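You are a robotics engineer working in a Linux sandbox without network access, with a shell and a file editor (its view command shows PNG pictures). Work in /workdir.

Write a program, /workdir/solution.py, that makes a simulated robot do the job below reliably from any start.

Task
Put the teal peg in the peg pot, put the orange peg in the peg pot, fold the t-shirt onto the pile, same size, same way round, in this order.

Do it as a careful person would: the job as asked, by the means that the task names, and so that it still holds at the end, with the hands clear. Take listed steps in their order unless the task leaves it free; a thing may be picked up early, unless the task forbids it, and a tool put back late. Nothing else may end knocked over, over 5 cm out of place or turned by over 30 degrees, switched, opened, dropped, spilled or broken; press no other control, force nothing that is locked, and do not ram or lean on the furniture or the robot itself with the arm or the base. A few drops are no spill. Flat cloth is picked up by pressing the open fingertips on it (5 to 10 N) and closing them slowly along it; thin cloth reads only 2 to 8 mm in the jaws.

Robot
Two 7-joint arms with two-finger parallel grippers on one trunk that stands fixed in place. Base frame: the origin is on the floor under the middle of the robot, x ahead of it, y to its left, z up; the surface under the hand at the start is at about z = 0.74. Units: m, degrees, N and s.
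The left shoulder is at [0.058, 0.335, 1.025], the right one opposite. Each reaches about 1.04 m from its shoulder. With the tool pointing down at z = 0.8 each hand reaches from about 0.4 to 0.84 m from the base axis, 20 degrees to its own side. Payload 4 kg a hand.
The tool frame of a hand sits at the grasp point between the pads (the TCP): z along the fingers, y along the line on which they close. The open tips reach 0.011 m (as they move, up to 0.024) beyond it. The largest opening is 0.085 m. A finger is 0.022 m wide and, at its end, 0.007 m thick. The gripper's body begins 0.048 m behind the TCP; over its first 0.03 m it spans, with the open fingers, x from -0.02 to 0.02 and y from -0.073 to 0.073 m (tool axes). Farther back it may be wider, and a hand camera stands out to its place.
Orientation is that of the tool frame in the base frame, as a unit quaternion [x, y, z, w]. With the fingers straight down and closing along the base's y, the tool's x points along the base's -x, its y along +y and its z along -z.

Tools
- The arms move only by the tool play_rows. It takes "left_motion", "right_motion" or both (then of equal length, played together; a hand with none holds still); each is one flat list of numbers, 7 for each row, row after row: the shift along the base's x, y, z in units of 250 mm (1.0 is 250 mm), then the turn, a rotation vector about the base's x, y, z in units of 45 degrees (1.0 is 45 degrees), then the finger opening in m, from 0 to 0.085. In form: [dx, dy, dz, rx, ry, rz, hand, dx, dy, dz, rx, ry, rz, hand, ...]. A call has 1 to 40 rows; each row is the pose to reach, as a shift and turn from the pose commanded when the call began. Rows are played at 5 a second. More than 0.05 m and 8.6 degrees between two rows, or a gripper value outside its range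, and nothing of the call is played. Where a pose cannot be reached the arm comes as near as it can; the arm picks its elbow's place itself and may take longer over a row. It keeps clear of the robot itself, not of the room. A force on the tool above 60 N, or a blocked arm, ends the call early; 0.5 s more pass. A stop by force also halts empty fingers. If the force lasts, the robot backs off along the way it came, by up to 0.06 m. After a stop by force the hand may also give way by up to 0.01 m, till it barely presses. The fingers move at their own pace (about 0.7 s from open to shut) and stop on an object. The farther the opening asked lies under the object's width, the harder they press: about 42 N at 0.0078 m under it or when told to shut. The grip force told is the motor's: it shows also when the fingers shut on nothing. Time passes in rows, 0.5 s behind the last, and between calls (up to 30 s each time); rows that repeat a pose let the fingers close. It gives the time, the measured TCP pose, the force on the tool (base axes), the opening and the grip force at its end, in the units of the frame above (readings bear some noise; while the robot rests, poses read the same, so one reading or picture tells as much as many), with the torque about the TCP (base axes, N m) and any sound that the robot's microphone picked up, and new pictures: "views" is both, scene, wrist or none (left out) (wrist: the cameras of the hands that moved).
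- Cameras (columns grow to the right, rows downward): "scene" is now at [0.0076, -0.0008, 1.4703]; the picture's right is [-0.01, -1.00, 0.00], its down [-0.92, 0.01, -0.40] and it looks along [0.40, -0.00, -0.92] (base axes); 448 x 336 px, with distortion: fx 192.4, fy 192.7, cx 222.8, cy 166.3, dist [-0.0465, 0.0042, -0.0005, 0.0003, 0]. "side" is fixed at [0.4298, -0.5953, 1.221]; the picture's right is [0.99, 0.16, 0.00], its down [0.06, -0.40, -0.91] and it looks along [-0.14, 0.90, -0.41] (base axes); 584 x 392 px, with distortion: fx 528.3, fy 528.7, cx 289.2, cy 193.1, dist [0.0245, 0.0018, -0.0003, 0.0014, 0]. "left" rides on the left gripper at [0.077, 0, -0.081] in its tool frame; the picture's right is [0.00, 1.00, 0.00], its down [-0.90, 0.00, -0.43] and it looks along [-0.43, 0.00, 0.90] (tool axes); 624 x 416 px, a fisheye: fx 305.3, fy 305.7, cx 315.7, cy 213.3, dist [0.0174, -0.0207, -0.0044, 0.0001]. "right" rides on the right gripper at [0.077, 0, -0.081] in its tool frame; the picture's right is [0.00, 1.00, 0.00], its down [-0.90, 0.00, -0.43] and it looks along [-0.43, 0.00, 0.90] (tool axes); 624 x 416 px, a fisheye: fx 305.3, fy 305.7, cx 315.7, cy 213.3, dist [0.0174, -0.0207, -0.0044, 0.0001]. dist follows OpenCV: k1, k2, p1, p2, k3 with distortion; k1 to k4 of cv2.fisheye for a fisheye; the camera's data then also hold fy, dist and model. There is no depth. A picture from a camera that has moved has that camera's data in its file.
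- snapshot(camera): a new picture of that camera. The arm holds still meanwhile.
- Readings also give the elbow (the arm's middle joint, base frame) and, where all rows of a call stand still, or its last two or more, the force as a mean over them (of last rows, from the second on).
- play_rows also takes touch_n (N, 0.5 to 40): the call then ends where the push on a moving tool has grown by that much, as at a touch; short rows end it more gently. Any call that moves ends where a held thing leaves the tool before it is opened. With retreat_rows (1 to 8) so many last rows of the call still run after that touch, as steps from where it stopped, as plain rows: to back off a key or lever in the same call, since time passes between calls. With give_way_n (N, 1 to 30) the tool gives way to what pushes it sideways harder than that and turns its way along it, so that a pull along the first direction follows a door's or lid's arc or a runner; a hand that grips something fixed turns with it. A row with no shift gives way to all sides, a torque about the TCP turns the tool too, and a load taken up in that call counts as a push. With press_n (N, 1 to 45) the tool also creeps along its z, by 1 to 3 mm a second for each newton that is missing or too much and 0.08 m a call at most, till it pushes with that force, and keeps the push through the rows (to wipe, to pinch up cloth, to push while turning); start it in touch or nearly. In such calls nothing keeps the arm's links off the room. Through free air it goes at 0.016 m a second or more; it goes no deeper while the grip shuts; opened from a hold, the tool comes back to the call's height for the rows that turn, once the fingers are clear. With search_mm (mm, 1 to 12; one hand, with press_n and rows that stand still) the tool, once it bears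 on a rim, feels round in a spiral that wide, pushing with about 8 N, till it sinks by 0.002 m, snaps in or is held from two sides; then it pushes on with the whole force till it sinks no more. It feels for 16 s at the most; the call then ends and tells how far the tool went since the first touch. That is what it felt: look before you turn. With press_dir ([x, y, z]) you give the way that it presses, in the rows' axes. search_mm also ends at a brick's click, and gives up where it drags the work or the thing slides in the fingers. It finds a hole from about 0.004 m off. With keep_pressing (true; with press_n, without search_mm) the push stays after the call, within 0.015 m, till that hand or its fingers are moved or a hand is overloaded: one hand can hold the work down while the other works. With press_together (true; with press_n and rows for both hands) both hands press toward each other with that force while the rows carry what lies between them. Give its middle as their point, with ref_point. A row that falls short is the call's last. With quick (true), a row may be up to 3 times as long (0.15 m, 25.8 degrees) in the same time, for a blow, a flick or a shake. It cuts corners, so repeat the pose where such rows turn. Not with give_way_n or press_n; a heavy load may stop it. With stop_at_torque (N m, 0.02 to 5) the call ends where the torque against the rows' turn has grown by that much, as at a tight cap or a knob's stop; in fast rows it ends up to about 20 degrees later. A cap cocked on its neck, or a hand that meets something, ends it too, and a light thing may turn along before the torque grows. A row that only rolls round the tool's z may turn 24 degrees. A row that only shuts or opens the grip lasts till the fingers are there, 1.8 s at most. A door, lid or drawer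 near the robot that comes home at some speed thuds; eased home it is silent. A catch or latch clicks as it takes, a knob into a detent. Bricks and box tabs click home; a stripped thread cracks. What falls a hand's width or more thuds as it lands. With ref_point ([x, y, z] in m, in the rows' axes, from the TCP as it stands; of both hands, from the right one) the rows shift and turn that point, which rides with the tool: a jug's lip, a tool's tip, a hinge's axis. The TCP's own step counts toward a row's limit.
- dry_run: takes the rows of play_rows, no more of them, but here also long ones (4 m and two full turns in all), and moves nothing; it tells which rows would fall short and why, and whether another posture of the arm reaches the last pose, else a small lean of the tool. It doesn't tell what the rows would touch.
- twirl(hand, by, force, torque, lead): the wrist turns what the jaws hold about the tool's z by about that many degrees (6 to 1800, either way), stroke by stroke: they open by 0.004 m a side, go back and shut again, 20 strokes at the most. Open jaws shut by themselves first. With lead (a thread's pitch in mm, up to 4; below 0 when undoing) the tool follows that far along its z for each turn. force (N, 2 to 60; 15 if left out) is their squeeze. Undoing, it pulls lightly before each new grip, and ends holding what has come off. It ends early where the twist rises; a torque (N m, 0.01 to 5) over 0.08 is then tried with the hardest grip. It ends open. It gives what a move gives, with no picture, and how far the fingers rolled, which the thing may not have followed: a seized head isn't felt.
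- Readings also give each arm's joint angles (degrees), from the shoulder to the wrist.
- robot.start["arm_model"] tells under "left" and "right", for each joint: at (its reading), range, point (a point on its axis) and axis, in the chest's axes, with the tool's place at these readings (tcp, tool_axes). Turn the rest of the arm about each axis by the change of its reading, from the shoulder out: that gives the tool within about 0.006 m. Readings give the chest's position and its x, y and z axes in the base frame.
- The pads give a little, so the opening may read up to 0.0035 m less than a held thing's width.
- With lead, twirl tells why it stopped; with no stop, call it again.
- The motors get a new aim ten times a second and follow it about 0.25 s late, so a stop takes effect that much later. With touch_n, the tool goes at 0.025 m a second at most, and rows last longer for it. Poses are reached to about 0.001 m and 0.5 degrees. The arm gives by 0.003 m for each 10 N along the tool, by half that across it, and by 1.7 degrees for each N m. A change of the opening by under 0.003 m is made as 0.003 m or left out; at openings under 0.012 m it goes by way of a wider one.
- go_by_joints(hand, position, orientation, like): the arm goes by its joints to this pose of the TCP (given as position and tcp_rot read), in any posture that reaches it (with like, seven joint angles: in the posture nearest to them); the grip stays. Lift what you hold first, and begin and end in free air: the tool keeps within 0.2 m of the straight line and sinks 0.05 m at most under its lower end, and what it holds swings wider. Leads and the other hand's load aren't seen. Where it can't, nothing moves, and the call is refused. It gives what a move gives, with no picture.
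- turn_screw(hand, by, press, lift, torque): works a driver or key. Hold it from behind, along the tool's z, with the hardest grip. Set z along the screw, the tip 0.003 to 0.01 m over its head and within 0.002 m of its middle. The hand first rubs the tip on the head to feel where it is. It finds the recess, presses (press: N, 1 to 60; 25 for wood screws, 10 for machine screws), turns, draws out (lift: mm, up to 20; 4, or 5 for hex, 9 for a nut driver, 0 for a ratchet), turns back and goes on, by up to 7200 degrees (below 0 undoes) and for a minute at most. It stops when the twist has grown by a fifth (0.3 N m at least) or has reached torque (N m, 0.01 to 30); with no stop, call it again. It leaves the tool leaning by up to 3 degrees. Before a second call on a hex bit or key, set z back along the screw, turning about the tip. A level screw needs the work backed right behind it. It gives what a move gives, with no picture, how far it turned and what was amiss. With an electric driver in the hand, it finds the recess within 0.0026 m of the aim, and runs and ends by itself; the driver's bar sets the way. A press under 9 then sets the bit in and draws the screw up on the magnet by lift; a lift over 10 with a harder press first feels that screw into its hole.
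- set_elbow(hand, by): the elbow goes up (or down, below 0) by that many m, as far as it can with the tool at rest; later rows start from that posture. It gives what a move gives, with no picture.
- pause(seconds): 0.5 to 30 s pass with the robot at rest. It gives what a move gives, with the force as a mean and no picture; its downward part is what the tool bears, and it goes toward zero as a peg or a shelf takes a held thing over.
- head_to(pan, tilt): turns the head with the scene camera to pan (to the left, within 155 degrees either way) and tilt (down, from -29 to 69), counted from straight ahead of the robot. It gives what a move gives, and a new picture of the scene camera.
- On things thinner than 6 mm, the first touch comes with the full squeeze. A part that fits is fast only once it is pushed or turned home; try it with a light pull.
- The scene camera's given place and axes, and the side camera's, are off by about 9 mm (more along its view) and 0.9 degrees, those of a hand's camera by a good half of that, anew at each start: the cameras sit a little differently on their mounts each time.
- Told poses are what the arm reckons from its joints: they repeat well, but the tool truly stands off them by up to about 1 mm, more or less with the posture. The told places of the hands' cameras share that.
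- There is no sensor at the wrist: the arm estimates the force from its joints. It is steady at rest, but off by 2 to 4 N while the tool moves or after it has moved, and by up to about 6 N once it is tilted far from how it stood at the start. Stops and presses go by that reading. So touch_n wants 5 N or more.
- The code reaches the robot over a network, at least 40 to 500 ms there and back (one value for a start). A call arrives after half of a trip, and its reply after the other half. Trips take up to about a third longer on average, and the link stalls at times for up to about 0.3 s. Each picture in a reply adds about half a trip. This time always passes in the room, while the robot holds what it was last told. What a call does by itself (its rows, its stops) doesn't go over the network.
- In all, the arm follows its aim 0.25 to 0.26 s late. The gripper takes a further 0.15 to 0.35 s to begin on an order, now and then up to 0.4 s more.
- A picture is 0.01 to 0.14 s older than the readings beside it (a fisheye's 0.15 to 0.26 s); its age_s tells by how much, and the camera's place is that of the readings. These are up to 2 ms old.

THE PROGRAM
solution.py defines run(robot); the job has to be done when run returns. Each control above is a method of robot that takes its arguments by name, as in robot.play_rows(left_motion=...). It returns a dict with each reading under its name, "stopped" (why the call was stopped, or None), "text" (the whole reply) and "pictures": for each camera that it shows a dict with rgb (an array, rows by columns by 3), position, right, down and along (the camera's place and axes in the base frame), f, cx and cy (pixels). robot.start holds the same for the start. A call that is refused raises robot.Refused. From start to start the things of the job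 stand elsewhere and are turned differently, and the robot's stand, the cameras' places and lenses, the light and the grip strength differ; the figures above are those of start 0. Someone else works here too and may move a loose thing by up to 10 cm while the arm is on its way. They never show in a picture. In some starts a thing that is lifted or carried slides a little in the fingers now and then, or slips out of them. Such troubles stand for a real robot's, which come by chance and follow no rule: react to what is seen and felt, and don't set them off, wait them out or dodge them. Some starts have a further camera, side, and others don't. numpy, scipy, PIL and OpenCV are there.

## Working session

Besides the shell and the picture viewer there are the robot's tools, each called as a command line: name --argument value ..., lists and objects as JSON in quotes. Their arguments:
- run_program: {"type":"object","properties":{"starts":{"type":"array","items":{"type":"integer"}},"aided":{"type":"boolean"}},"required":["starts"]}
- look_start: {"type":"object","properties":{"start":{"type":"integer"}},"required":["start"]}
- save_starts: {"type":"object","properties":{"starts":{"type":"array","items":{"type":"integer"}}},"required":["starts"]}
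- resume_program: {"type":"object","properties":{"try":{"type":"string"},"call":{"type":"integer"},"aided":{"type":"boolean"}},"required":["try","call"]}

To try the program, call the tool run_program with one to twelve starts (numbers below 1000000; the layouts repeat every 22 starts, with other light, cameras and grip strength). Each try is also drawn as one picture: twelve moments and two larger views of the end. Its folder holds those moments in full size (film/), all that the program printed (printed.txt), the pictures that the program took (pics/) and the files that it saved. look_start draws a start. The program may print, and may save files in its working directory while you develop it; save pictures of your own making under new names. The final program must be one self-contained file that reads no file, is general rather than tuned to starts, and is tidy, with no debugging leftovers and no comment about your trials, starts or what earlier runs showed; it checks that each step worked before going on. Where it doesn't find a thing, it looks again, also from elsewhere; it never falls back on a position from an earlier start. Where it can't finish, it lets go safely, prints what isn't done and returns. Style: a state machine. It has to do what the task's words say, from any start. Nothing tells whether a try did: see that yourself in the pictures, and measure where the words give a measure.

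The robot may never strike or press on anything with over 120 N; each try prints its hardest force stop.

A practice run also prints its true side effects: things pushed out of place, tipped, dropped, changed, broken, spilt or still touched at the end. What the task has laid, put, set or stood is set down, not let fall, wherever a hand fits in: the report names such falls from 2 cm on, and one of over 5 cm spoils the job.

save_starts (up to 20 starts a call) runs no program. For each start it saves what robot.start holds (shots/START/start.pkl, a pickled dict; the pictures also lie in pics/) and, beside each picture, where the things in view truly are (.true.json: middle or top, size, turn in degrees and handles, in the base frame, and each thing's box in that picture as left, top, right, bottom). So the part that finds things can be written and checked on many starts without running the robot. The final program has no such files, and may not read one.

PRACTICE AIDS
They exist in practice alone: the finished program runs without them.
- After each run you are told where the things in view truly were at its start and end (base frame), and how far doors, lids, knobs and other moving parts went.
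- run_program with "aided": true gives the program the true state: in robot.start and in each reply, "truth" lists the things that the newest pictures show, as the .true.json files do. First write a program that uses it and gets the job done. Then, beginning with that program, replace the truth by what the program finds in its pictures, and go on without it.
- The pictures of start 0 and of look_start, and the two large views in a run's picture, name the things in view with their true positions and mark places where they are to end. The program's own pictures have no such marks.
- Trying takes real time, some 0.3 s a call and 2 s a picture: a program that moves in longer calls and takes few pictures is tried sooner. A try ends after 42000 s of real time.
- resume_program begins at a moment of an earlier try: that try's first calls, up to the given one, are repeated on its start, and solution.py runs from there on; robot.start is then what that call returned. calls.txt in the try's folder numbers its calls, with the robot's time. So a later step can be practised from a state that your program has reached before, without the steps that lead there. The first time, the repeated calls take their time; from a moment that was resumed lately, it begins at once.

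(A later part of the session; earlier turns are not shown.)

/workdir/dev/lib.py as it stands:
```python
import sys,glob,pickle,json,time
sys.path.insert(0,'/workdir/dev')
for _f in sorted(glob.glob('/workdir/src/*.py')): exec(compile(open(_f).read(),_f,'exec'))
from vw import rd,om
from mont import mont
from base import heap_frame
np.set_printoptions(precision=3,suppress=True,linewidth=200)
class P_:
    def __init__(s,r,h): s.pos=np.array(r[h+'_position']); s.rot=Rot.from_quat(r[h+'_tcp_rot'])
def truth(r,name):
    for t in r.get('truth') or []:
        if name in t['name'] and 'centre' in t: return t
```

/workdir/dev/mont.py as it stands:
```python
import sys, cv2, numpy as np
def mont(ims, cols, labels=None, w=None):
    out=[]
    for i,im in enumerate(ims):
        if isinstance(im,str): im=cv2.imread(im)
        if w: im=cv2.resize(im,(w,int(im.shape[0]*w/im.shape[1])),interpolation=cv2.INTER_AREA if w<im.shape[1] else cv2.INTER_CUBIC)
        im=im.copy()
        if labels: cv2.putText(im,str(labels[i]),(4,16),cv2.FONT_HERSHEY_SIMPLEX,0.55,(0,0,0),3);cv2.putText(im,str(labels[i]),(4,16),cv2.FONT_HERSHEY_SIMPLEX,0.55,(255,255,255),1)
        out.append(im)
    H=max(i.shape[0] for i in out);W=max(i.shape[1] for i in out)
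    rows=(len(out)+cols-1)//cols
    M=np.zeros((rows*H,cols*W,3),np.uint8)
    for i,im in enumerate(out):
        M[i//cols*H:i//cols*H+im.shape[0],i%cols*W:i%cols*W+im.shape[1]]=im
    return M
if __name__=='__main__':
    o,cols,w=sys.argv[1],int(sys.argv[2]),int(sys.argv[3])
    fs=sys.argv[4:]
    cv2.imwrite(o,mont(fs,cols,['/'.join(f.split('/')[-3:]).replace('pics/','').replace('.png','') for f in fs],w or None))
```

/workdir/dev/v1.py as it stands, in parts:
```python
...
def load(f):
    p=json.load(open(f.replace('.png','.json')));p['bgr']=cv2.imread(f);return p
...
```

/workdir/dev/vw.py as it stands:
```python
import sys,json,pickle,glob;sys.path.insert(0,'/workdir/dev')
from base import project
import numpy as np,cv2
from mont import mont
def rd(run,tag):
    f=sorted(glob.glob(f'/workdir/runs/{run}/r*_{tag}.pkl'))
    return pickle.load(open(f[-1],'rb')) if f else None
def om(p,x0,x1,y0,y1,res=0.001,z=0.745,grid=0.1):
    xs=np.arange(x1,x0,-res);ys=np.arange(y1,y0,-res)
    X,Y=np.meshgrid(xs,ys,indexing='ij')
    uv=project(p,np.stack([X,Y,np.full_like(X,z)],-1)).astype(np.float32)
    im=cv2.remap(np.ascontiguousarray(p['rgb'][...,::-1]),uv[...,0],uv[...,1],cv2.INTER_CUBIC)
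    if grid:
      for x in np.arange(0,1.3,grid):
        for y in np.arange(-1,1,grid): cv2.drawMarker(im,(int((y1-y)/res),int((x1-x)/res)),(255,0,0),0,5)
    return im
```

```bash
cd /workdir && for s in 92 93 94 95 96 98 99 100 101 103 104; do echo "== $s"; grep -E "TRY|SHORT" runs/012_start$s/log.txt | sed 's/np.float64//g' | cut -c1-150; cat runs/012_start$s/printed.txt; done; echo; cat runs/012_start97/log.txt | cut -c1-260 | head -50; cat dev/looks.py dev/sides.py dev/folds.py tmp/c.py dev/allpics.py
```

```text
== 92
    TRY spread_by_cuffs 0 {'left': (0.004, 6), 'right': (0.0036, 7)}
    TRY turn_over 0 {'left': (0.0048, 9), 'right': (0.0024, 10)}
    TRY smooth_out 0 {'left': (0.002, 8), 'right': (0.0024, 8)}
    TRY fold_first_side 0 {'right': (0.0024, 11)}
    TRY fold_first_side 0 {'left': (0.0028, 6)}
    TRY fold_second_side 0 {'left': (0.0028, 6)}
    TRY fold_second_side 0 {'right': (0.0032, 6)}
    TRY fold_across 0 {'left': (0.0, 8), 'right': (0.002, 14)}
    TRY fold_across 1 {'left': (0.0024, 8)}
    TRY stack 0 {'left': (0.004, 12), 'right': (0.0036, 15)}
    SHORT 0.0 [array([ 18., -40.]), array([ 18., -38.]), array([ 19., -37.]), array([ 19., -37.])]
on pile [-0.06081878 -0.12456899] [0.18241699 0.20207369] 0.22862040901711547 0.19046350920015692 0.04083437998807151
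== 93
    TRY spread_by_cuffs 0 {'left': (0.0048, 8), 'right': (0.0053, 7)}
    TRY turn_over 0 {'left': (0.0023, 5), 'right': (0.0039, 6)}
    TRY smooth_out 0 {'left': (0.0021, 9), 'right': (0.0028, 7)}
    TRY fold_first_side 0 {'right': (0.0023, 7)}
    TRY fold_first_side 0 {'left': (0.0037, 8)}
    TRY fold_second_side 0 {'left': (0.0032, 7)}
    TRY fold_second_side 0 {'right': (0.0023, 6)}
    TRY fold_across 0 {'left': (0.0021, 14), 'right': (0.0037, 10)}
    TRY stack 0 {'left': (0.0055, 14), 'right': (0.0039, 11)}
    SHORT 0.0 [array([  7., -16.]), array([  6., -15.]), array([  6., -15.]), array([  6., -15.])]
on pile [-0.09964064 -0.0991952 ] [0.1113228  0.13562432] 0.22878072424141271 0.19017206581091944 0.03454715372266108
== 94
    TRY spread_by_cuffs 0 {'left': (0.0052, 9), 'right': (0.006, 9)}
    TRY turn_over 0 {'left': (0.0036, 6), 'right': (0.0036, 10)}
    TRY smooth_out 0 {'left': (0.0024, 8), 'right': (0.0041, 9)}
    TRY fold_first_side 0 {'right': (0.0032, 10)}
    TRY fold_first_side 0 {'left': (0.0032, 4)}
    TRY fold_second_side 0 {'left': (0.0024, 7)}
    TRY fold_second_side 0 {'right': (0.0036, 7)}
    TRY fold_across 0 {'left': (0.0041, 10), 'right': (0.0032, 12)}
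    TRY stack 0 {'left': (0.0041, 13), 'right': (0.006, 13)}
    SHORT 0.0 [array([ 13., -37.]), array([ 13., -37.]), array([ 13., -37.]), array([ 13., -37.])]
on pile [-0.13717758 -0.08542243] [0.09092641 0.17423813] 0.22931751296137817 0.1901160536476895 0.03479319114532089
== 95
    TRY spread_by_cuffs 0 {'left': (0.0037, 7), 'right': (0.0037, 7)}
    TRY turn_over 0 {'left': (0.0037, 7), 'right': (0.0037, 10)}
    TRY smooth_out 0 {'left': (0.0024, 8), 'right': (0.0041, 9)}
    TRY fold_first_side 0 {'right': (0.002, 9)}
    TRY fold_first_side 0 {'left': (0.0027, 4)}
    TRY fold_second_side 0 {'left': (0.0027, 6)}
    TRY fold_second_side 0 {'right': (0.0037, 7)}
    TRY fold_across 0 {'left': (0.0037, 10), 'right': (0.0041, 12)}
    TRY stack 0 {'left': (0.0071, 13), 'right': (0.0075, 15)}
    SHORT 0.0 [array([ 24., -55.]), array([ 21., -52.]), array([ 19., -49.]), array([ 18., -47.])]
on pile [-0.10614151 -0.09095022] [0.08104753 0.1142108 ] 0.22805569299969175 0.1891801573009389 0.032465852154728025
== 96
    TRY spread_by_cuffs 0 {'left': (0.004, 7), 'right': (0.0056, 8)}
    TRY turn_over 0 {'left': (0.0044, 7), 'right': (0.0027, 9)}
    TRY smooth_out 0 {'left': (0.0027, 11), 'right': (0.0024, 8)}
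    TRY fold_first_side 0 {'right': (0.0027, 10)}
    TRY fold_first_side 0 {'left': (0.0036, 7)}
    TRY fold_second_side 0 {'left': (0.0032, 8)}
    TRY fold_second_side 0 {'right': (0.0044, 6)}
    TRY fold_across 0 {'left': (0.0044, 10), 'right': (0.0048, 12)}
    TRY stack 0 {'left': (0.0048, 9), 'right': (0.004, 12)}
    SHORT 0.0 [array([ 16., -40.]), array([ 19., -43.]), array([ 21., -45.]), array([ 22., -46.])]
on pile [-0.12127285 -0.08577267] [0.11742051 0.17804295] 0.22870856793846606 0.1905041104360754 0.03998289069661917
== 98
    TRY spread_by_cuffs 0 {'left': (0.0049, 8), 'right': (0.0041, 4)}
    TRY turn_over 0 {'left': (0.0035, 4), 'right': (0.0024, 7)}
    TRY smooth_out 0 {'left': (0.0024, 6), 'right': (0.0024, 6)}
    TRY fold_first_side 0 {'right': (0.0024, 7)}
    TRY fold_first_side 0 {'left': (0.0032, 5)}
    TRY fold_second_side 0 {'left': (0.0027, 5)}
    TRY fold_second_side 0 {'right': (0.0035, 3)}
    TRY fold_across 0 {'left': (0.0019, 11), 'right': (0.0035, 9)}
    TRY stack 0 {'left': (0.0043, 10), 'right': (0.0065, 8)}
    SHORT 0.0 [array([ 24., -44.]), array([ 23., -42.]), array([ 23., -42.]), array([ 23., -42.])]
on pile [-0.10887931 -0.10675192] [0.11487965 0.11027321] 0.22655008160033874 0.18990950692995728 0.03576276832602965
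== 99
    TRY spread_by_cuffs 0 {'left': (0.0031, 6), 'right': (0.0039, 7)}
    TRY turn_over 0 {'left': (0.0031, 6), 'right': (0.0031, 8)}
    TRY smooth_out 0 {'left': (0.0023, 8), 'right': (0.0029, 10)}
    TRY fold_first_side 0 {'right': (0.0023, 12)}
    TRY fold_first_side 0 {'left': (0.0039, 4)}
    TRY fold_second_side 0 {'left': (0.0023, 8)}
    TRY fold_second_side 0 {'right': (0.0029, 6)}
    TRY fold_across 0 {'left': (0.0029, 11), 'right': (0.0036, 11)}
    TRY stack 0 {'left': (0.0039, 12), 'right': (0.0044, 12)}
    SHORT 0.02 [array([ 22., -63.]), array([ 22., -63.]), array([ 21., -63.]), array([ 21., -63.])]
on pile [-0.12221418 -0.09471114] [0.10571881 0.10676859] 0.22853831774371017 0.1905352279593731 0.03573690231026802
== 100
    TRY spread_by_cuffs 0 {'left': (0.0039, 6), 'right': (0.0035, 6)}
    TRY turn_over 0 {'left': (0.0043, 11), 'right': (0.0043, 7)}
    TRY smooth_out 0 {'left': (0.002, 7), 'right': (0.0023, 10)}
    TRY fold_first_side 0 {'right': (0.0023, 5)}
    TRY fold_first_side 0 {'left': (0.0039, 4)}
    TRY fold_second_side 0 {'left': (0.0027, 4)}
    TRY fold_second_side 0 {'right': (0.0023, 5)}
    TRY fold_across 0 {'left': (0.0039, 7), 'right': (0.0035, 9)}
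    TRY stack 0 {'left': (0.0043, 10), 'right': (0.0039, 13)}
    SHORT 0.055 [array([ 42., -54.]), array([ 41., -53.]), array([ 42., -54.]), array([ 42., -54.])]
on pile [-0.12880622 -0.08468503] [0.06610497 0.17216897] 0.22947216595982992 0.1907300447954678 0.028443258387037554
== 101
    TRY spread_by_cuffs 0 {'left': (0.0055, 6), 'right': (0.0067, 8)}
    TRY turn_over 0 {'left': (0.0041, 9), 'right': (0.0041, 10)}
    TRY smooth_out 0 {'left': (0.0024, 8), 'right': (0.0024, 10)}
    TRY fold_first_side 0 {'right': (0.0031, 8)}
    TRY fold_first_side 0 {'left': (0.0041, 4)}
    TRY fold_second_side 0 {'left': (0.0043, 8)}
    TRY fold_second_side 0 {'right': (0.0036, 6)}
    TRY fold_across 0 {'left': (0.0036, 11), 'right': (0.0036, 10)}
    TRY stack 0 {'left': (0.0041, 10), 'right': (0.0065, 14)}
    SHORT 0.0 [array([ 17., -35.]), array([ 19., -35.]), array([ 21., -36.]), array([ 22., -37.])]
on pile [-0.10026858 -0.10578818] [0.11836757 0.09981362] 0.22798931013341678 0.19093841563663447 0.03607728007093165
== 103
    TRY spread_by_cuffs 0 {'left': (0.0052, 5), 'right': (0.0056, 9)}
    TRY turn_over 0 {'left': (0.0041, 7), 'right': (0.0044, 6)}
    TRY smooth_out 0 {'left': (0.0022, 8), 'right': (0.0041, 8)}
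    TRY fold_first_side 0 {'right': (0.003, 6)}
    TRY fold_first_side 0 {'left': (0.0037, 4)}
    TRY fold_second_side 0 {'left': (0.003, 7)}
    TRY fold_second_side 0 {'right': (0.0041, 4)}
    TRY fold_across 0 {'left': (0.0037, 10), 'right': (0.0052, 13)}
    TRY stack 0 {'left': (0.0037, 9), 'right': (0.0041, 11)}
    SHORT 0.0 [array([ 32., -53.]), array([ 32., -53.]), array([ 33., -53.]), array([ 34., -54.])]
on pile [-0.07734517 -0.1138386 ] [0.1476261  0.15607039] 0.228524608402211 0.1915256196251186 0.036778799346361774
== 104
    TRY spread_by_cuffs 0 {'left': (0.004, 7), 'right': (0.0043, 9)}
    TRY turn_over 0 {'left': (0.0032, 8), 'right': (0.0032, 9)}
    TRY smooth_out 0 {'left': (0.0024, 6), 'right': (0.0029, 8)}
    TRY fold_first_side 0 {'right': (0.0024, 8)}
    TRY fold_first_side 0 {'left': (0.0032, 4)}
    TRY fold_second_side 0 {'left': (0.0032, 4)}
    TRY fold_second_side 0 {'right': (0.004, 6)}
    TRY fold_across 0 {'left': (0.0012, 9), 'right': (0.0032, 9)}
    TRY fold_across 1 {'left': (0.0036, 8)}
    TRY stack 0 {'left': (0.0036, 8), 'right': (0.004, 11)}
    SHORT 0.0 [array([ 19., -45.]), array([ 20., -46.]), array([ 22., -47.]), array([ 22., -47.])]
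on pile [-0.10892624 -0.09840173] [0.08767367 0.14359505] 0.22898801202439614 0.1905226079982676 0.028604284281447064

{'bite': 0.027, 'opening': 0.03, 'let': 0.03, 'hem_bite': 0.034, 'hem_in': 0.009, 'hem_stretch': 0.004, 's': 0.13, 'sh_bite': 0.024, 'late': True, 'lay_drag': 0.03, 'line_cuff': -0.003, 'line_hem': -0.01, 'side_arc': 0.6, 'stretch': 0.005, 'cuff_roll': 60, 'cr
== survey
1 [+18] survey unwind<rest go_by_joints n0 t7.7  | l [0.35, 0.52, 1.06] F[0.9, 0.7, -0.6] w0.0853 j[-36, 6, -3, 98, 0, 77, 1] | r [0.41, -0.208, 1.095] F[-0.5, 0.9, 0.4] w0.0853 j[-33, 21, -73, 87, 20, 87, 140]
2 [+37] survey unwind<rest go_by_joints n0 t15.8  | l [0.35, 0.52, 1.06] F[-0.1, 0.9, 0.0] w0.0853 j[-36, 6, -3, 98, 0, 77, 1] | r [0.35, -0.52, 1.06] F[0.1, 2.2, -0.3] w0.0853 j[-34, 6, 0, 98, 0, 76, 1]
3 [+41] survey rest<overview play_rows n2 t17.3  | l [0.35, 0.519, 1.06] F[-0.1, -0.1, -1.4] w0.0853 j[-36, 5, -3, 98, 0, 76, 0] | r [0.35, -0.52, 1.06] F[0.2, 1.8, -0.4] w0.0853 j[-34, 6, 0, 98, 0, 76, 1]
4 [+45] survey head_photo<overview head_to n0 t18.9  | l [0.351, 0.52, 1.06] F[-0.1, -0.2, -1.9] w0.0853 j[-36, 6, -3, 98, 0, 76, 1] | r [0.35, -0.52, 1.06] F[0.2, 1.6, -0.4] w0.0853 j[-34, 6, 0, 98, 0, 76, 1]
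      TRUE own [[0.64, -0.189, 0.743], [0.682, -0.189, 0.741], [0.742, -0.239, 0.741], [0.648, -0.078, 0.741]] neck [0.735, -0.153, 0.746] open 0.21 top 0.858 corners [[0.604, -0.216, 0.742], [0.758, -0.266, 0.751], [0.776, -0.108, 0.741], [0.626, -0.077, 0.74
5 [+49] survey rest<overview play_rows n2 t20.5  | l [0.351, 0.52, 1.06] F[-0.2, -0.3, -1.8] w0.0853 j[-36, 6, -3, 98, 0, 76, 1] | r [0.35, -0.52, 1.06] F[-0.2, 1.6, -0.3] w0.0853 j[-34, 6, 0, 98, 0, 76, 1]
6 [+54] survey head_photo<overview head_to n0 t22.0  | l [0.351, 0.52, 1.06] F[-0.3, -0.1, -2.0] w0.0853 j[-36, 6, -3, 98, 0, 76, 1] | r [0.35, -0.52, 1.06] F[0.1, 1.7, -0.5] w0.0853 j[-34, 6, 0, 98, 0, 76, 1]
      TRUE own [[0.64, -0.189, 0.743], [0.682, -0.189, 0.741], [0.742, -0.239, 0.741], [0.648, -0.078, 0.741]] neck [0.735, -0.153, 0.746] open 0.21 top 0.858 corners [[0.604, -0.216, 0.742], [0.758, -0.266, 0.751], [0.776, -0.108, 0.741], [0.626, -0.077, 0.74
7 [+58] survey rest<overview play_rows n2 t23.6  | l [0.351, 0.52, 1.06] F[-0.2, -0.1, -1.8] w0.0853 j[-36, 6, -3, 98, 0, 76, 1] | r [0.35, -0.52, 1.06] F[0.0, 1.6, -0.3] w0.0853 j[-34, 6, 0, 98, 0, 76, 1]
8 [+62] survey head_photo<overview head_to n0 t25.1  | l [0.351, 0.52, 1.06] F[-0.1, -0.3, -1.8] w0.0853 j[-36, 6, -3, 98, 0, 76, 1] | r [0.35, -0.52, 1.06] F[0.1, 1.6, -0.4] w0.0853 j[-34, 6, 0, 98, 0, 76, 1]
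      TRUE own [[0.64, -0.189, 0.743], [0.682, -0.189, 0.741], [0.742, -0.239, 0.741], [0.648, -0.078, 0.741]] neck [0.735, -0.153, 0.746] open 0.21 top 0.858 corners [[0.604, -0.216, 0.742], [0.758, -0.266, 0.751], [0.776, -0.108, 0.741], [0.626, -0.077, 0.74
# fused top-down views of every two-handed look of a batch:  looks.py BATCH [starts] [tags] [res]
import sys; sys.path.insert(0,'/workdir/dev')
from lib import *
import os
def photos(run,r):
    off=pickle.load(open(f'{run}/offsets.pkl','rb')); out=[]
    for h in HANDS:
        if h in r['pictures']:
            p=P_(r,h); out.append(Photo(r['pictures'][h],off[h],p.pos+p.rot.apply([0.011,0,tip_reach(min(.085,r[h+'_gripper_width']))])))
    return out
def fuse(phs,c,half=0.27,res=0.002,z=0.744):
    xs=np.arange(c[0]+half,c[0]-half,-res);ys=np.arange(c[1]+half,c[1]-half,-res); X,Y=np.meshgrid(xs,ys,indexing='ij'); P3=np.dstack([X,Y,np.full_like(X,z)])
    im=np.zeros(X.shape+(3,),np.uint8); best=np.full(X.shape,9.)
    for ph in phs:
        uv=ph.project(P3).astype(np.float32); I=cv2.remap(np.ascontiguousarray(ph.data['rgb'][...,::-1]),uv[...,0],uv[...,1],cv2.INTER_CUBIC)
        d=np.hypot(X-ph.position[0],Y-ph.position[1])+3*~ph.sample(ph.clear,P3); k=d<best; im[k]=I[k]; best[k]=d[k]
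    px=lambda q:np.round(np.stack([c[1]+half-np.asarray(q)[...,1],c[0]+half-np.asarray(q)[...,0]],-1)/res).astype(np.int32)
    for x in np.arange(0,1.3,.05):
        for y in np.arange(-1,1,.05): cv2.circle(im,tuple(px([x,y])),0,(255,0,0),-1)
    return im,px
if __name__=='__main__':
    b=sys.argv[1]; starts=eval(sys.argv[2]); tags=sys.argv[3].split(','); res=float(sys.argv[4]); cols=int(sys.argv[5]); mx=int(sys.argv[6]) if len(sys.argv)>6 else 1
    half=float(os.environ.get('HALF',.27)); ims=[];lab=[]
    for n in starts:
        run=glob.glob(f'/workdir/runs/{b}_start{n}*')[0]
        for tag in tags:
            k=0
            for f in sorted(glob.glob(f'{run}/r*_{tag}*.pkl')):
                r=pickle.load(open(f,'rb'))
                if not('left' in r['pictures'] and 'right' in r['pictures'] or tag=='inspect' and 'right' in r['pictures']): continue
                phs=photos(run,r); s=truth(r,'yellow'); c=np.array(s['centre'][:2]) if s else np.mean([p.position[:2] for p in phs],0)
                im,px=fuse(phs,c,half,res,0.8 if tag=='inspect' else .744); o=find_shirt(phs,c,0.8 if tag=='inspect' else CLOTH)
                if o is not None and os.environ.get('OUT'): cv2.polylines(im,[px(o.points)],True,(255,0,0),1)
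                if s:
                    for q in s['own_corners']+[s['neck']]: cv2.circle(im,tuple(px(q[:2])),2,(0,0,255),-1)
                ims.append(im);lab.append(f"{n} {os.path.basename(f)[1:-4][:14]}"); k+=1
                if k>=mx: break
            for _ in range(mx-k): ims.append(np.zeros((10,10,3),np.uint8));lab.append('')
    cv2.imwrite('/workdir/tmp/a.png',mont(ims,cols,lab))
# side snapshots: sides.py BATCH [starts] tag cols w  [crop x0,y0,x1,y1]
import sys; sys.path.insert(0,'/workdir/dev')
from lib import *
b=sys.argv[1]; ims=[];lab=[]
for n in eval(sys.argv[2]):
    for f in sorted(glob.glob(f'/workdir/runs/{b}_start{n}/r*_{sys.argv[3]}*.pkl')):
        r=pickle.load(open(f,'rb'))
        if 'side' in r['pictures'] and 'start' not in f.split('/')[-1]:
            im=np.ascontiguousarray(r['pictures']['side']['rgb'][...,::-1])
            if len(sys.argv)>6: x0,y0,x1,y1=eval(sys.argv[6]); im=im[y0:y1,x0:x1]
            ims.append(im); lab.append(f"{n} {f.split('/')[-1][1:-4]}")
cv2.imwrite('/workdir/tmp/a.png',mont(ims,int(sys.argv[4]),lab,int(sys.argv[5])))
# fold lines after each side fold: folds.py BATCH [starts]
import sys; sys.path.insert(0,'/workdir/dev')
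from looks import *
import re
def spreads(run):
    out=[];tag='';call=0
    for l in open(run+'/log.txt'):
        if l.startswith('=='): tag=l.split()[1]
        m=re.match(r'(\d+) \[',l)
        if m: call=int(m.group(1))
        m=re.match(r' +spread (\{.*\}) len (\S+)',l)
        if m:
            fs=glob.glob(f'{run}/r{call:03d}_*.pkl')
            if not fs: continue
            r=pickle.load(open(fs[0],'rb')); f=eval(m.group(1)); fr=Frame(np.array(f['origin']),f['angle'])
            out.append((tag,Spread(find_shirt(photos(run,r),fr.point(float(m.group(2))/2,0),CLOTH),fr),truth(r,'yellow'),r))
    return out
if __name__=='__main__':
  for n in eval(sys.argv[2]):
    run=f'/workdir/runs/{sys.argv[1]}_start{n}'; S=spreads(run); Pn=eval(open(run+'/log.txt').readline())
    flat=[s for s in S if s[0] in('turn_over','smooth_out')][-1]; c=flat[1].centred(.52,.92); fr=c.frame
    o=f"{n} seq{int(Pn.get('seq',0))} b{Pn['bite']} len {c.length:.3f} w {c.width(.52,.92):.3f} area {c.outline.area:.4f} neck {np.round(fr.local(flat[2]['neck'][:2]),3)} z{flat[2]['neck'][2]}"
    for t,s,tr,r in S:
        if 'side' in t:
            sp=Spread(s.outline,fr); sg=1 if 'first' in t else -1; oc=fr.local(np.array(tr['own_corners'])[:,:2])
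            o+=f" | {[int(sp.side(sg,a)*1000) for a in (.06,.13,.22,.32,.41)]} hem {int(1000*sg*oc[0 if sg>0 else 1,1])} cuff {int(1000*sg*oc[3 if sg>0 else 2,1])}"
    print(o)
import sys; sys.path.insert(0,'/workdir/dev')
from lib import *
ims=[];lab=[]
tag=sys.argv[1]
for n in eval(sys.argv[2]):
    for f in sorted(glob.glob(f'/workdir/runs/{sys.argv[3]}_start{n}/r*_{tag}*.pkl')):
        r=pickle.load(open(f,'rb'))
        if 'side' not in r['pictures']: continue
        ph=Photo(r['pictures']['side']); s=truth(r,'yellow')
        if not s: continue
        c=np.array(s['neck']) if tag=='smooth' else np.array(s['centre']); u,v=ph.project(c).astype(int); h=int(0.17*ph.data['f']/np.linalg.norm(c-ph.position))
        im=cv2.copyMakeBorder(np.ascontiguousarray(ph.data['rgb'][...,::-1]),900,900,900,900,cv2.BORDER_CONSTANT)[900+v-h*2//3:900+v+h*2//3,900+u-h:900+u+h]
        if im.size and im.mean()>40: ims.append(im); lab.append(f"{n} {f.split('/')[-1][1:12]} {s['neck'][2]}")
cv2.imwrite('/workdir/tmp/a.png',mont(ims,4,lab,380))
# all pictures of a run: allpics.py RUN cols w [cams]
import sys; sys.path.insert(0,'/workdir/dev')
from lib import *
ims=[];lab=[]
for run in sys.argv[1].split(','):
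  for f in sorted(glob.glob(f'/workdir/runs/{run}/r*.pkl')):
    if f.endswith('_start.pkl') or 'resumed' in f: continue
    r=pickle.load(open(f,'rb')); s=truth(r,'yellow')
    for c,p in r['pictures'].items():
        if len(sys.argv)>4 and c not in sys.argv[4]: continue
        ph=Photo(p); m=ph.mask('yellow'); m=cv2.morphologyEx(m.astype(np.uint8),cv2.MORPH_OPEN,disc(5))>0
        if m.sum()<200: continue
        v,u=np.nonzero(m); h=int(max(np.ptp(np.percentile(v,[2,98])),np.ptp(np.percentile(u,[2,98])))*0.85)+10; cu,cv=int(np.median(u)),int(np.median(v))
        im=cv2.copyMakeBorder(np.ascontiguousarray(p['rgb'][...,::-1]),600,600,600,600,cv2.BORDER_CONSTANT)[600+cv-h:600+cv+h,600+cu-h:600+cu+h]
        ims.append(im); lab.append(f"{run[-2:]} {f.split('/')[-1][1:12]} {c}")
cv2.imwrite('/workdir/tmp/a.png',mont(ims,int(sys.argv[2]),lab,int(sys.argv[3])))
```

```bash
cd /workdir && HALF=0.2 python dev/looks.py 012 "[92,93,94,95,96,98]" fold_second,fold_across,inspect 0.0013 6 1 && cp tmp/a.png tmp/a1.png && HALF=0.2 python dev/looks.py 012 "[99,100,101,103,104]" fold_second,fold_across,inspect 0.0013 6 1 && cp tmp/a.png tmp/a2.png; python dev/folds.py 012 "[92,93,94,95,96,98,99,100,101,103,104]"
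```

```text
92 seq0 b0.027 len 0.434 w 0.326 area 0.1435 neck [ 0.009 -0.   ] z0.742 | [94, 95, 91, 88, 83] hem 9 cuff -27 | [87, 87, 87, 88, 86] hem 28 cuff -34
93 seq0 b0.027 len 0.438 w 0.317 area 0.1384 neck [ 0.01  -0.015] z0.742 | [96, 91, 89, 87, 85] hem 1 cuff -19 | [93, 96, 95, 97, 92] hem 35 cuff -4
94 seq0 b0.027 len 0.426 w 0.316 area 0.1388 neck [0.006 0.006] z0.742 | [93, 92, 91, 90, 80] hem 24 cuff -28 | [87, 88, 89, 82, 71] hem 47 cuff -37
95 seq0 b0.027 len 0.432 w 0.313 area 0.1369 neck [ 0.005 -0.   ] z0.742 | [92, 89, 85, 82, 82] hem 8 cuff -27 | [86, 88, 87, 80, 70] hem 11 cuff -23
96 seq0 b0.027 len 0.430 w 0.316 area 0.1405 neck [ 0.005 -0.01 ] z0.742 | [95, 90, 88, 76, 76] hem 6 cuff -13 | [96, 97, 95, 84, 66] hem 31 cuff -18
98 seq0 b0.027 len 0.433 w 0.320 area 0.1389 neck [ 0.008 -0.007] z0.742 | [93, 97, 95, 93, 83] hem 0 cuff 23 | [92, 92, 90, 83, 91] hem 27 cuff -27
99 seq0 b0.027 len 0.434 w 0.322 area 0.1391 neck [0.005 0.002] z0.742 | [99, 97, 95, 93, 86] hem 5 cuff 26 | [79, 84, 87, 86, 83] hem 27 cuff -23
100 seq0 b0.027 len 0.436 w 0.322 area 0.1409 neck [ 0.011 -0.017] z0.742 | [92, 88, 86, 81, 73] hem 16 cuff -26 | [85, 88, 88, 93, 79] hem 26 cuff -12
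101 seq0 b0.027 len 0.435 w 0.324 area 0.1399 neck [ 0.008 -0.012] z0.742 | [90, 86, 91, 86, 82] hem -6 cuff -38 | [93, 90, 87, 81, 71] hem 15 cuff 23
103 seq0 b0.027 len 0.435 w 0.319 area 0.1365 neck [ 0.003 -0.011] z0.742 | [96, 90, 89, 81, 76] hem 13 cuff -32 | [93, 90, 89, 87, 86] hem 17 cuff -38
104 seq0 b0.027 len 0.444 w 0.316 area 0.1395 neck [ 0.014 -0.002] z0.742 | [86, 83, 83, 76, 73] hem 2 cuff -42 | [86, 92, 93, 90, 80] hem 19 cuff -25
```

View /workdir/tmp/a1.png

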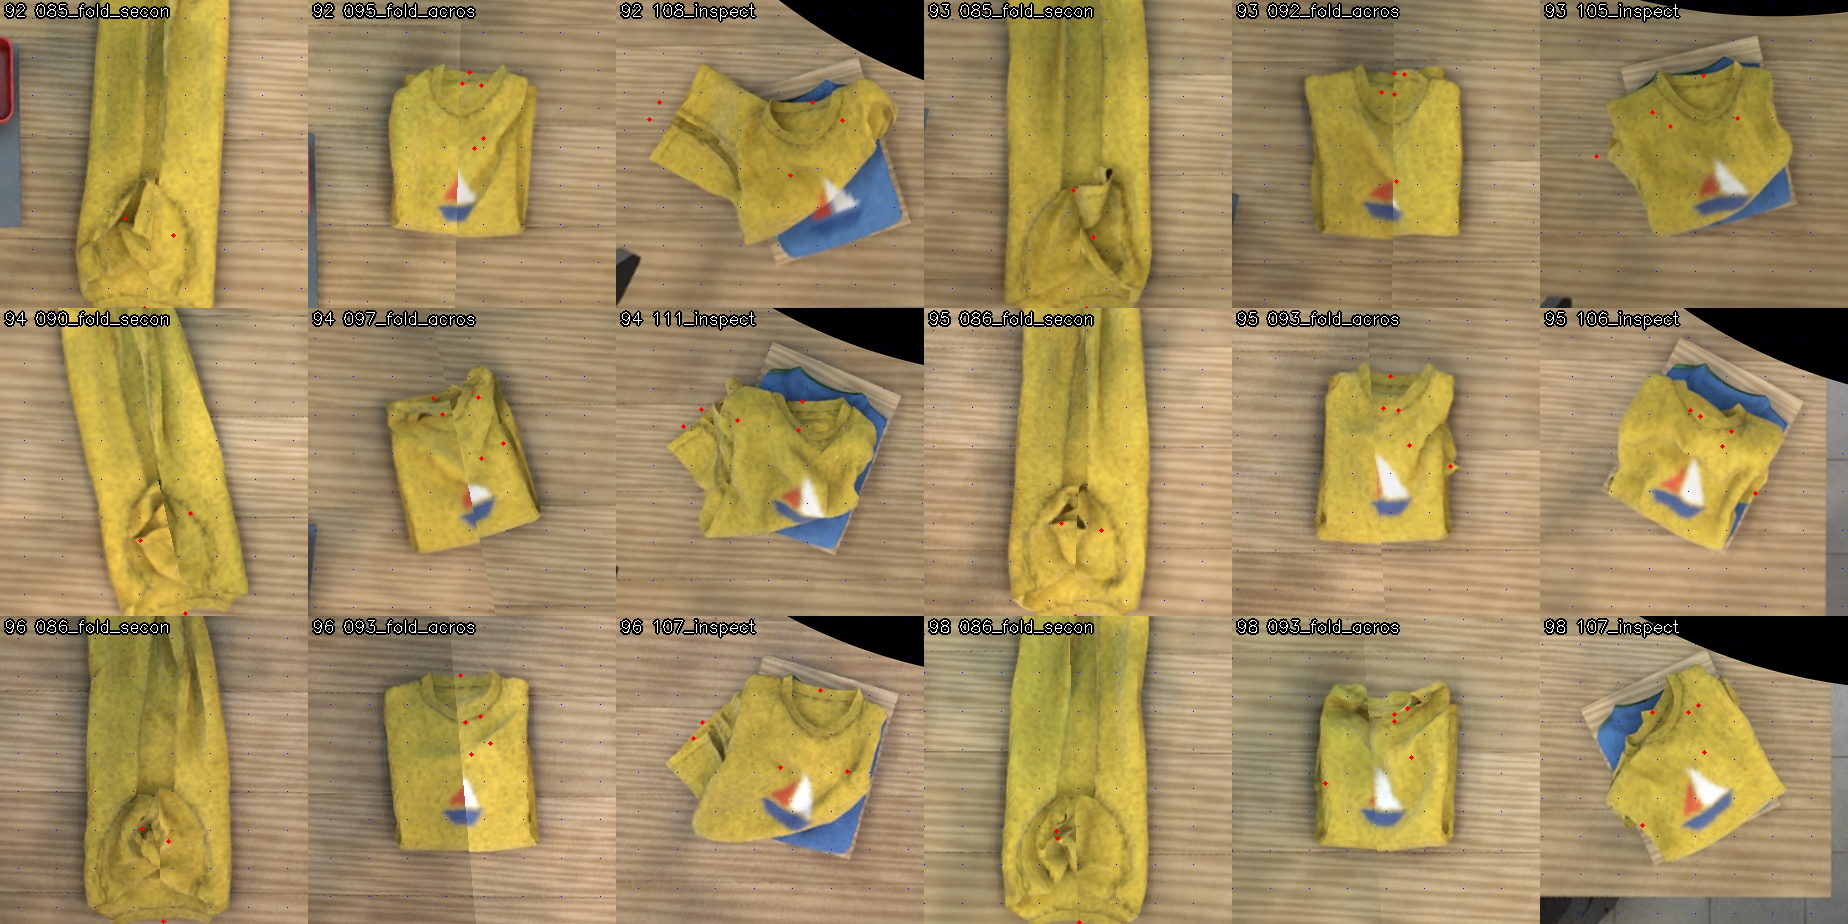

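View /workdir/tmp/a2.png

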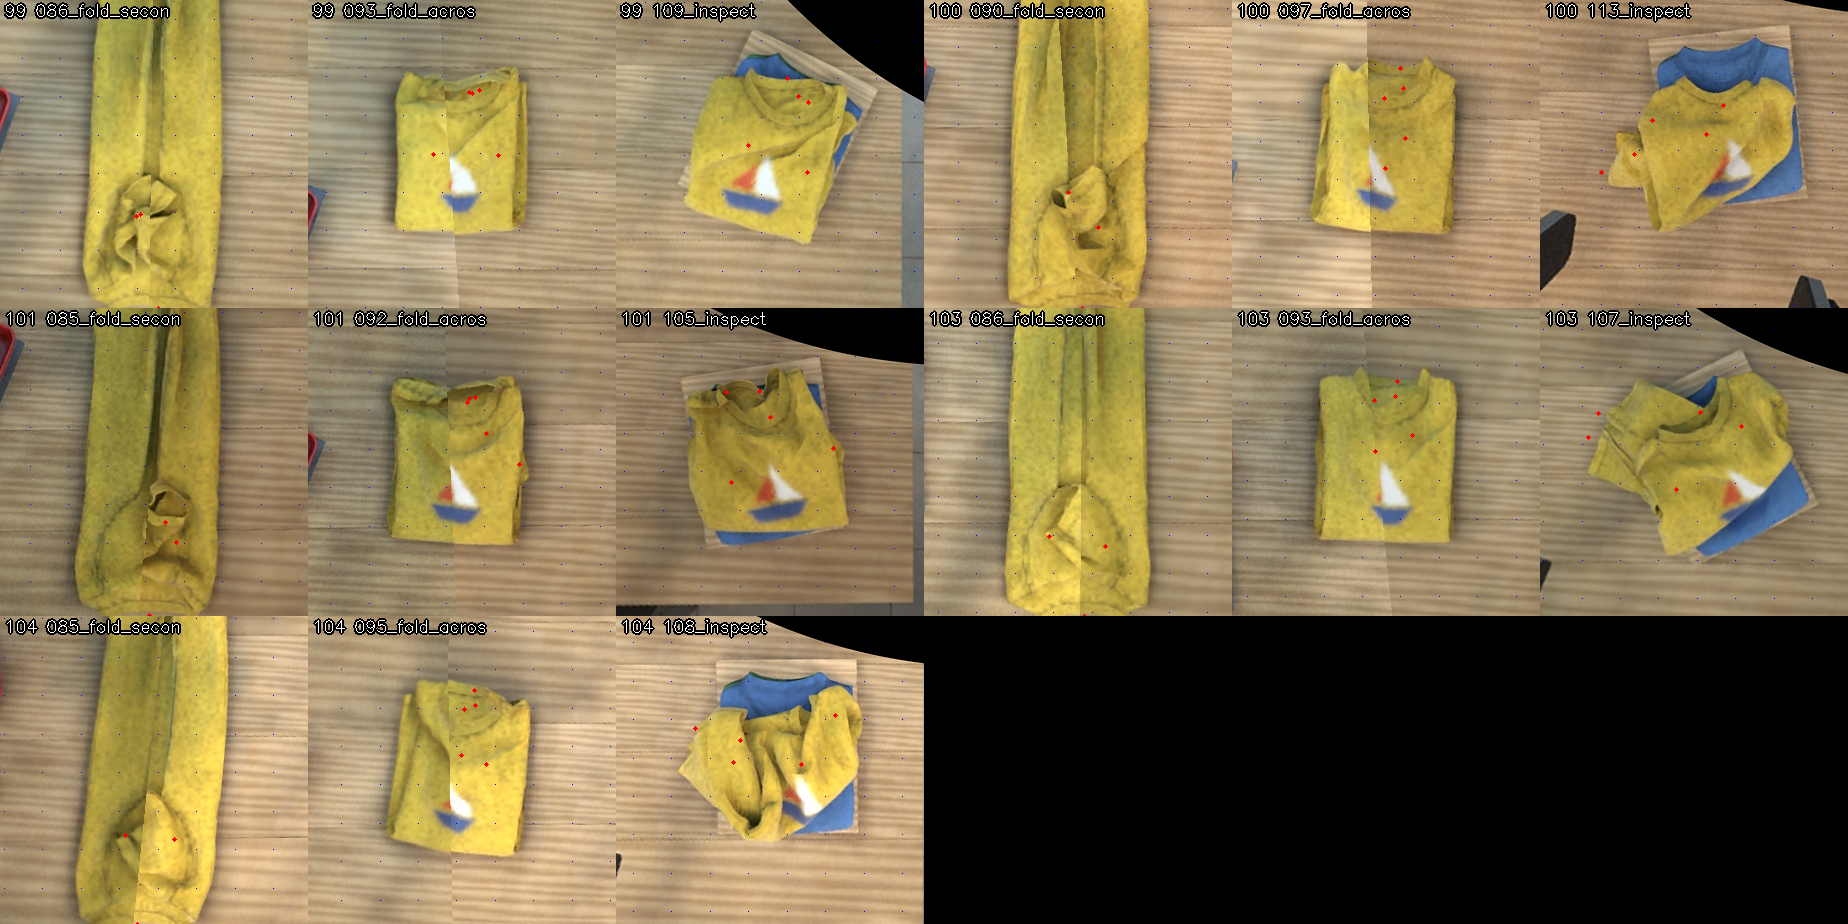

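```bash
cd /workdir && python tmp/c.py stack "[92,93,94,95,96,98,99,100,101,103,104]" 012 && cp tmp/a.png tmp/a1.png; python - <<'E'
import sys; sys.path.insert(0,'/workdir/dev')
from lib import *
fs=sorted(glob.glob('/workdir/runs/012_start97/r*.pkl')); print(fs)
ims=[];lab=[]
for f in fs[:6]:
    r=pickle.load(open(f,'rb'))
    for c,p in r['pictures'].items():
        ims.append(np.ascontiguousarray(p['rgb'][...,::-1])); lab.append(f.split('/')[-1]+c)
cv2.imwrite('/workdir/tmp/a2.png',mont(ims,3,lab,520))
E
tail -20 runs/012_start97/log.txt | cut -c1-200; cat dev/lib.py
```

```text
['/workdir/runs/012_start97/r000_start.pkl', '/workdir/runs/012_start97/r004_survey.pkl', '/workdir/runs/012_start97/r006_survey.pkl', '/workdir/runs/012_start97/r008_survey.pkl']
{'bite': 0.027, 'opening': 0.03, 'let': 0.03, 'hem_bite': 0.034, 'hem_in': 0.009, 'hem_stretch': 0.004, 's': 0.13, 'sh_bite': 0.024, 'late': True, 'lay_drag': 0.03, 'line_cuff': -0.003, 'line_hem': -0
== survey
1 [+18] survey unwind<rest go_by_joints n0 t7.7  | l [0.35, 0.52, 1.06] F[0.9, 0.7, -0.6] w0.0853 j[-36, 6, -3, 98, 0, 77, 1] | r [0.41, -0.208, 1.095] F[-0.5, 0.9, 0.4] w0.0853 j[-33, 21, -73, 87, 20
2 [+37] survey unwind<rest go_by_joints n0 t15.8  | l [0.35, 0.52, 1.06] F[-0.1, 0.9, 0.0] w0.0853 j[-36, 6, -3, 98, 0, 77, 1] | r [0.35, -0.52, 1.06] F[0.1, 2.2, -0.3] w0.0853 j[-34, 6, 0, 98, 0, 76,
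3 [+41] survey rest<overview play_rows n2 t17.3  | l [0.35, 0.519, 1.06] F[-0.1, -0.1, -1.4] w0.0853 j[-36, 5, -3, 98, 0, 76, 0] | r [0.35, -0.52, 1.06] F[0.2, 1.8, -0.4] w0.0853 j[-34, 6, 0, 98, 0, 7
4 [+45] survey head_photo<overview head_to n0 t18.9  | l [0.351, 0.52, 1.06] F[-0.1, -0.2, -1.9] w0.0853 j[-36, 6, -3, 98, 0, 76, 1] | r [0.35, -0.52, 1.06] F[0.2, 1.6, -0.4] w0.0853 j[-34, 6, 0, 98, 
      TRUE own [[0.64, -0.189, 0.743], [0.682, -0.189, 0.741], [0.742, -0.239, 0.741], [0.648, -0.078, 0.741]] neck [0.735, -0.153, 0.746] open 0.21 top 0.858 corners [[0.604, -0.216, 0.742], [0.758, 
5 [+49] survey rest<overview play_rows n2 t20.5  | l [0.351, 0.52, 1.06] F[-0.2, -0.3, -1.8] w0.0853 j[-36, 6, -3, 98, 0, 76, 1] | r [0.35, -0.52, 1.06] F[-0.2, 1.6, -0.3] w0.0853 j[-34, 6, 0, 98, 0, 
6 [+54] survey head_photo<overview head_to n0 t22.0  | l [0.351, 0.52, 1.06] F[-0.3, -0.1, -2.0] w0.0853 j[-36, 6, -3, 98, 0, 76, 1] | r [0.35, -0.52, 1.06] F[0.1, 1.7, -0.5] w0.0853 j[-34, 6, 0, 98, 
      TRUE own [[0.64, -0.189, 0.743], [0.682, -0.189, 0.741], [0.742, -0.239, 0.741], [0.648, -0.078, 0.741]] neck [0.735, -0.153, 0.746] open 0.21 top 0.858 corners [[0.604, -0.216, 0.742], [0.758, 
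7 [+58] survey rest<overview play_rows n2 t23.6  | l [0.351, 0.52, 1.06] F[-0.2, -0.1, -1.8] w0.0853 j[-36, 6, -3, 98, 0, 76, 1] | r [0.35, -0.52, 1.06] F[0.0, 1.6, -0.3] w0.0853 j[-34, 6, 0, 98, 0, 7
8 [+62] survey head_photo<overview head_to n0 t25.1  | l [0.351, 0.52, 1.06] F[-0.1, -0.3, -1.8] w0.0853 j[-36, 6, -3, 98, 0, 76, 1] | r [0.35, -0.52, 1.06] F[0.1, 1.6, -0.4] w0.0853 j[-34, 6, 0, 98, 
      TRUE own [[0.64, -0.189, 0.743], [0.682, -0.189, 0.741], [0.742, -0.239, 0.741], [0.648, -0.078, 0.741]] neck [0.735, -0.153, 0.746] open 0.21 top 0.858 corners [[0.604, -0.216, 0.742], [0.758, 
import sys,glob,pickle,json,time
sys.path.insert(0,'/workdir/dev')
for _f in sorted(glob.glob('/workdir/src/*.py')): exec(compile(open(_f).read(),_f,'exec'))
from vw import rd,om
from mont import mont
from base import heap_frame
np.set_printoptions(precision=3,suppress=True,linewidth=200)
class P_:
    def __init__(s,r,h): s.pos=np.array(r[h+'_position']); s.rot=Rot.from_quat(r[h+'_tcp_rot'])
def truth(r,name):
    for t in r.get('truth') or []:
        if name in t['name'] and 'centre' in t: return t
```

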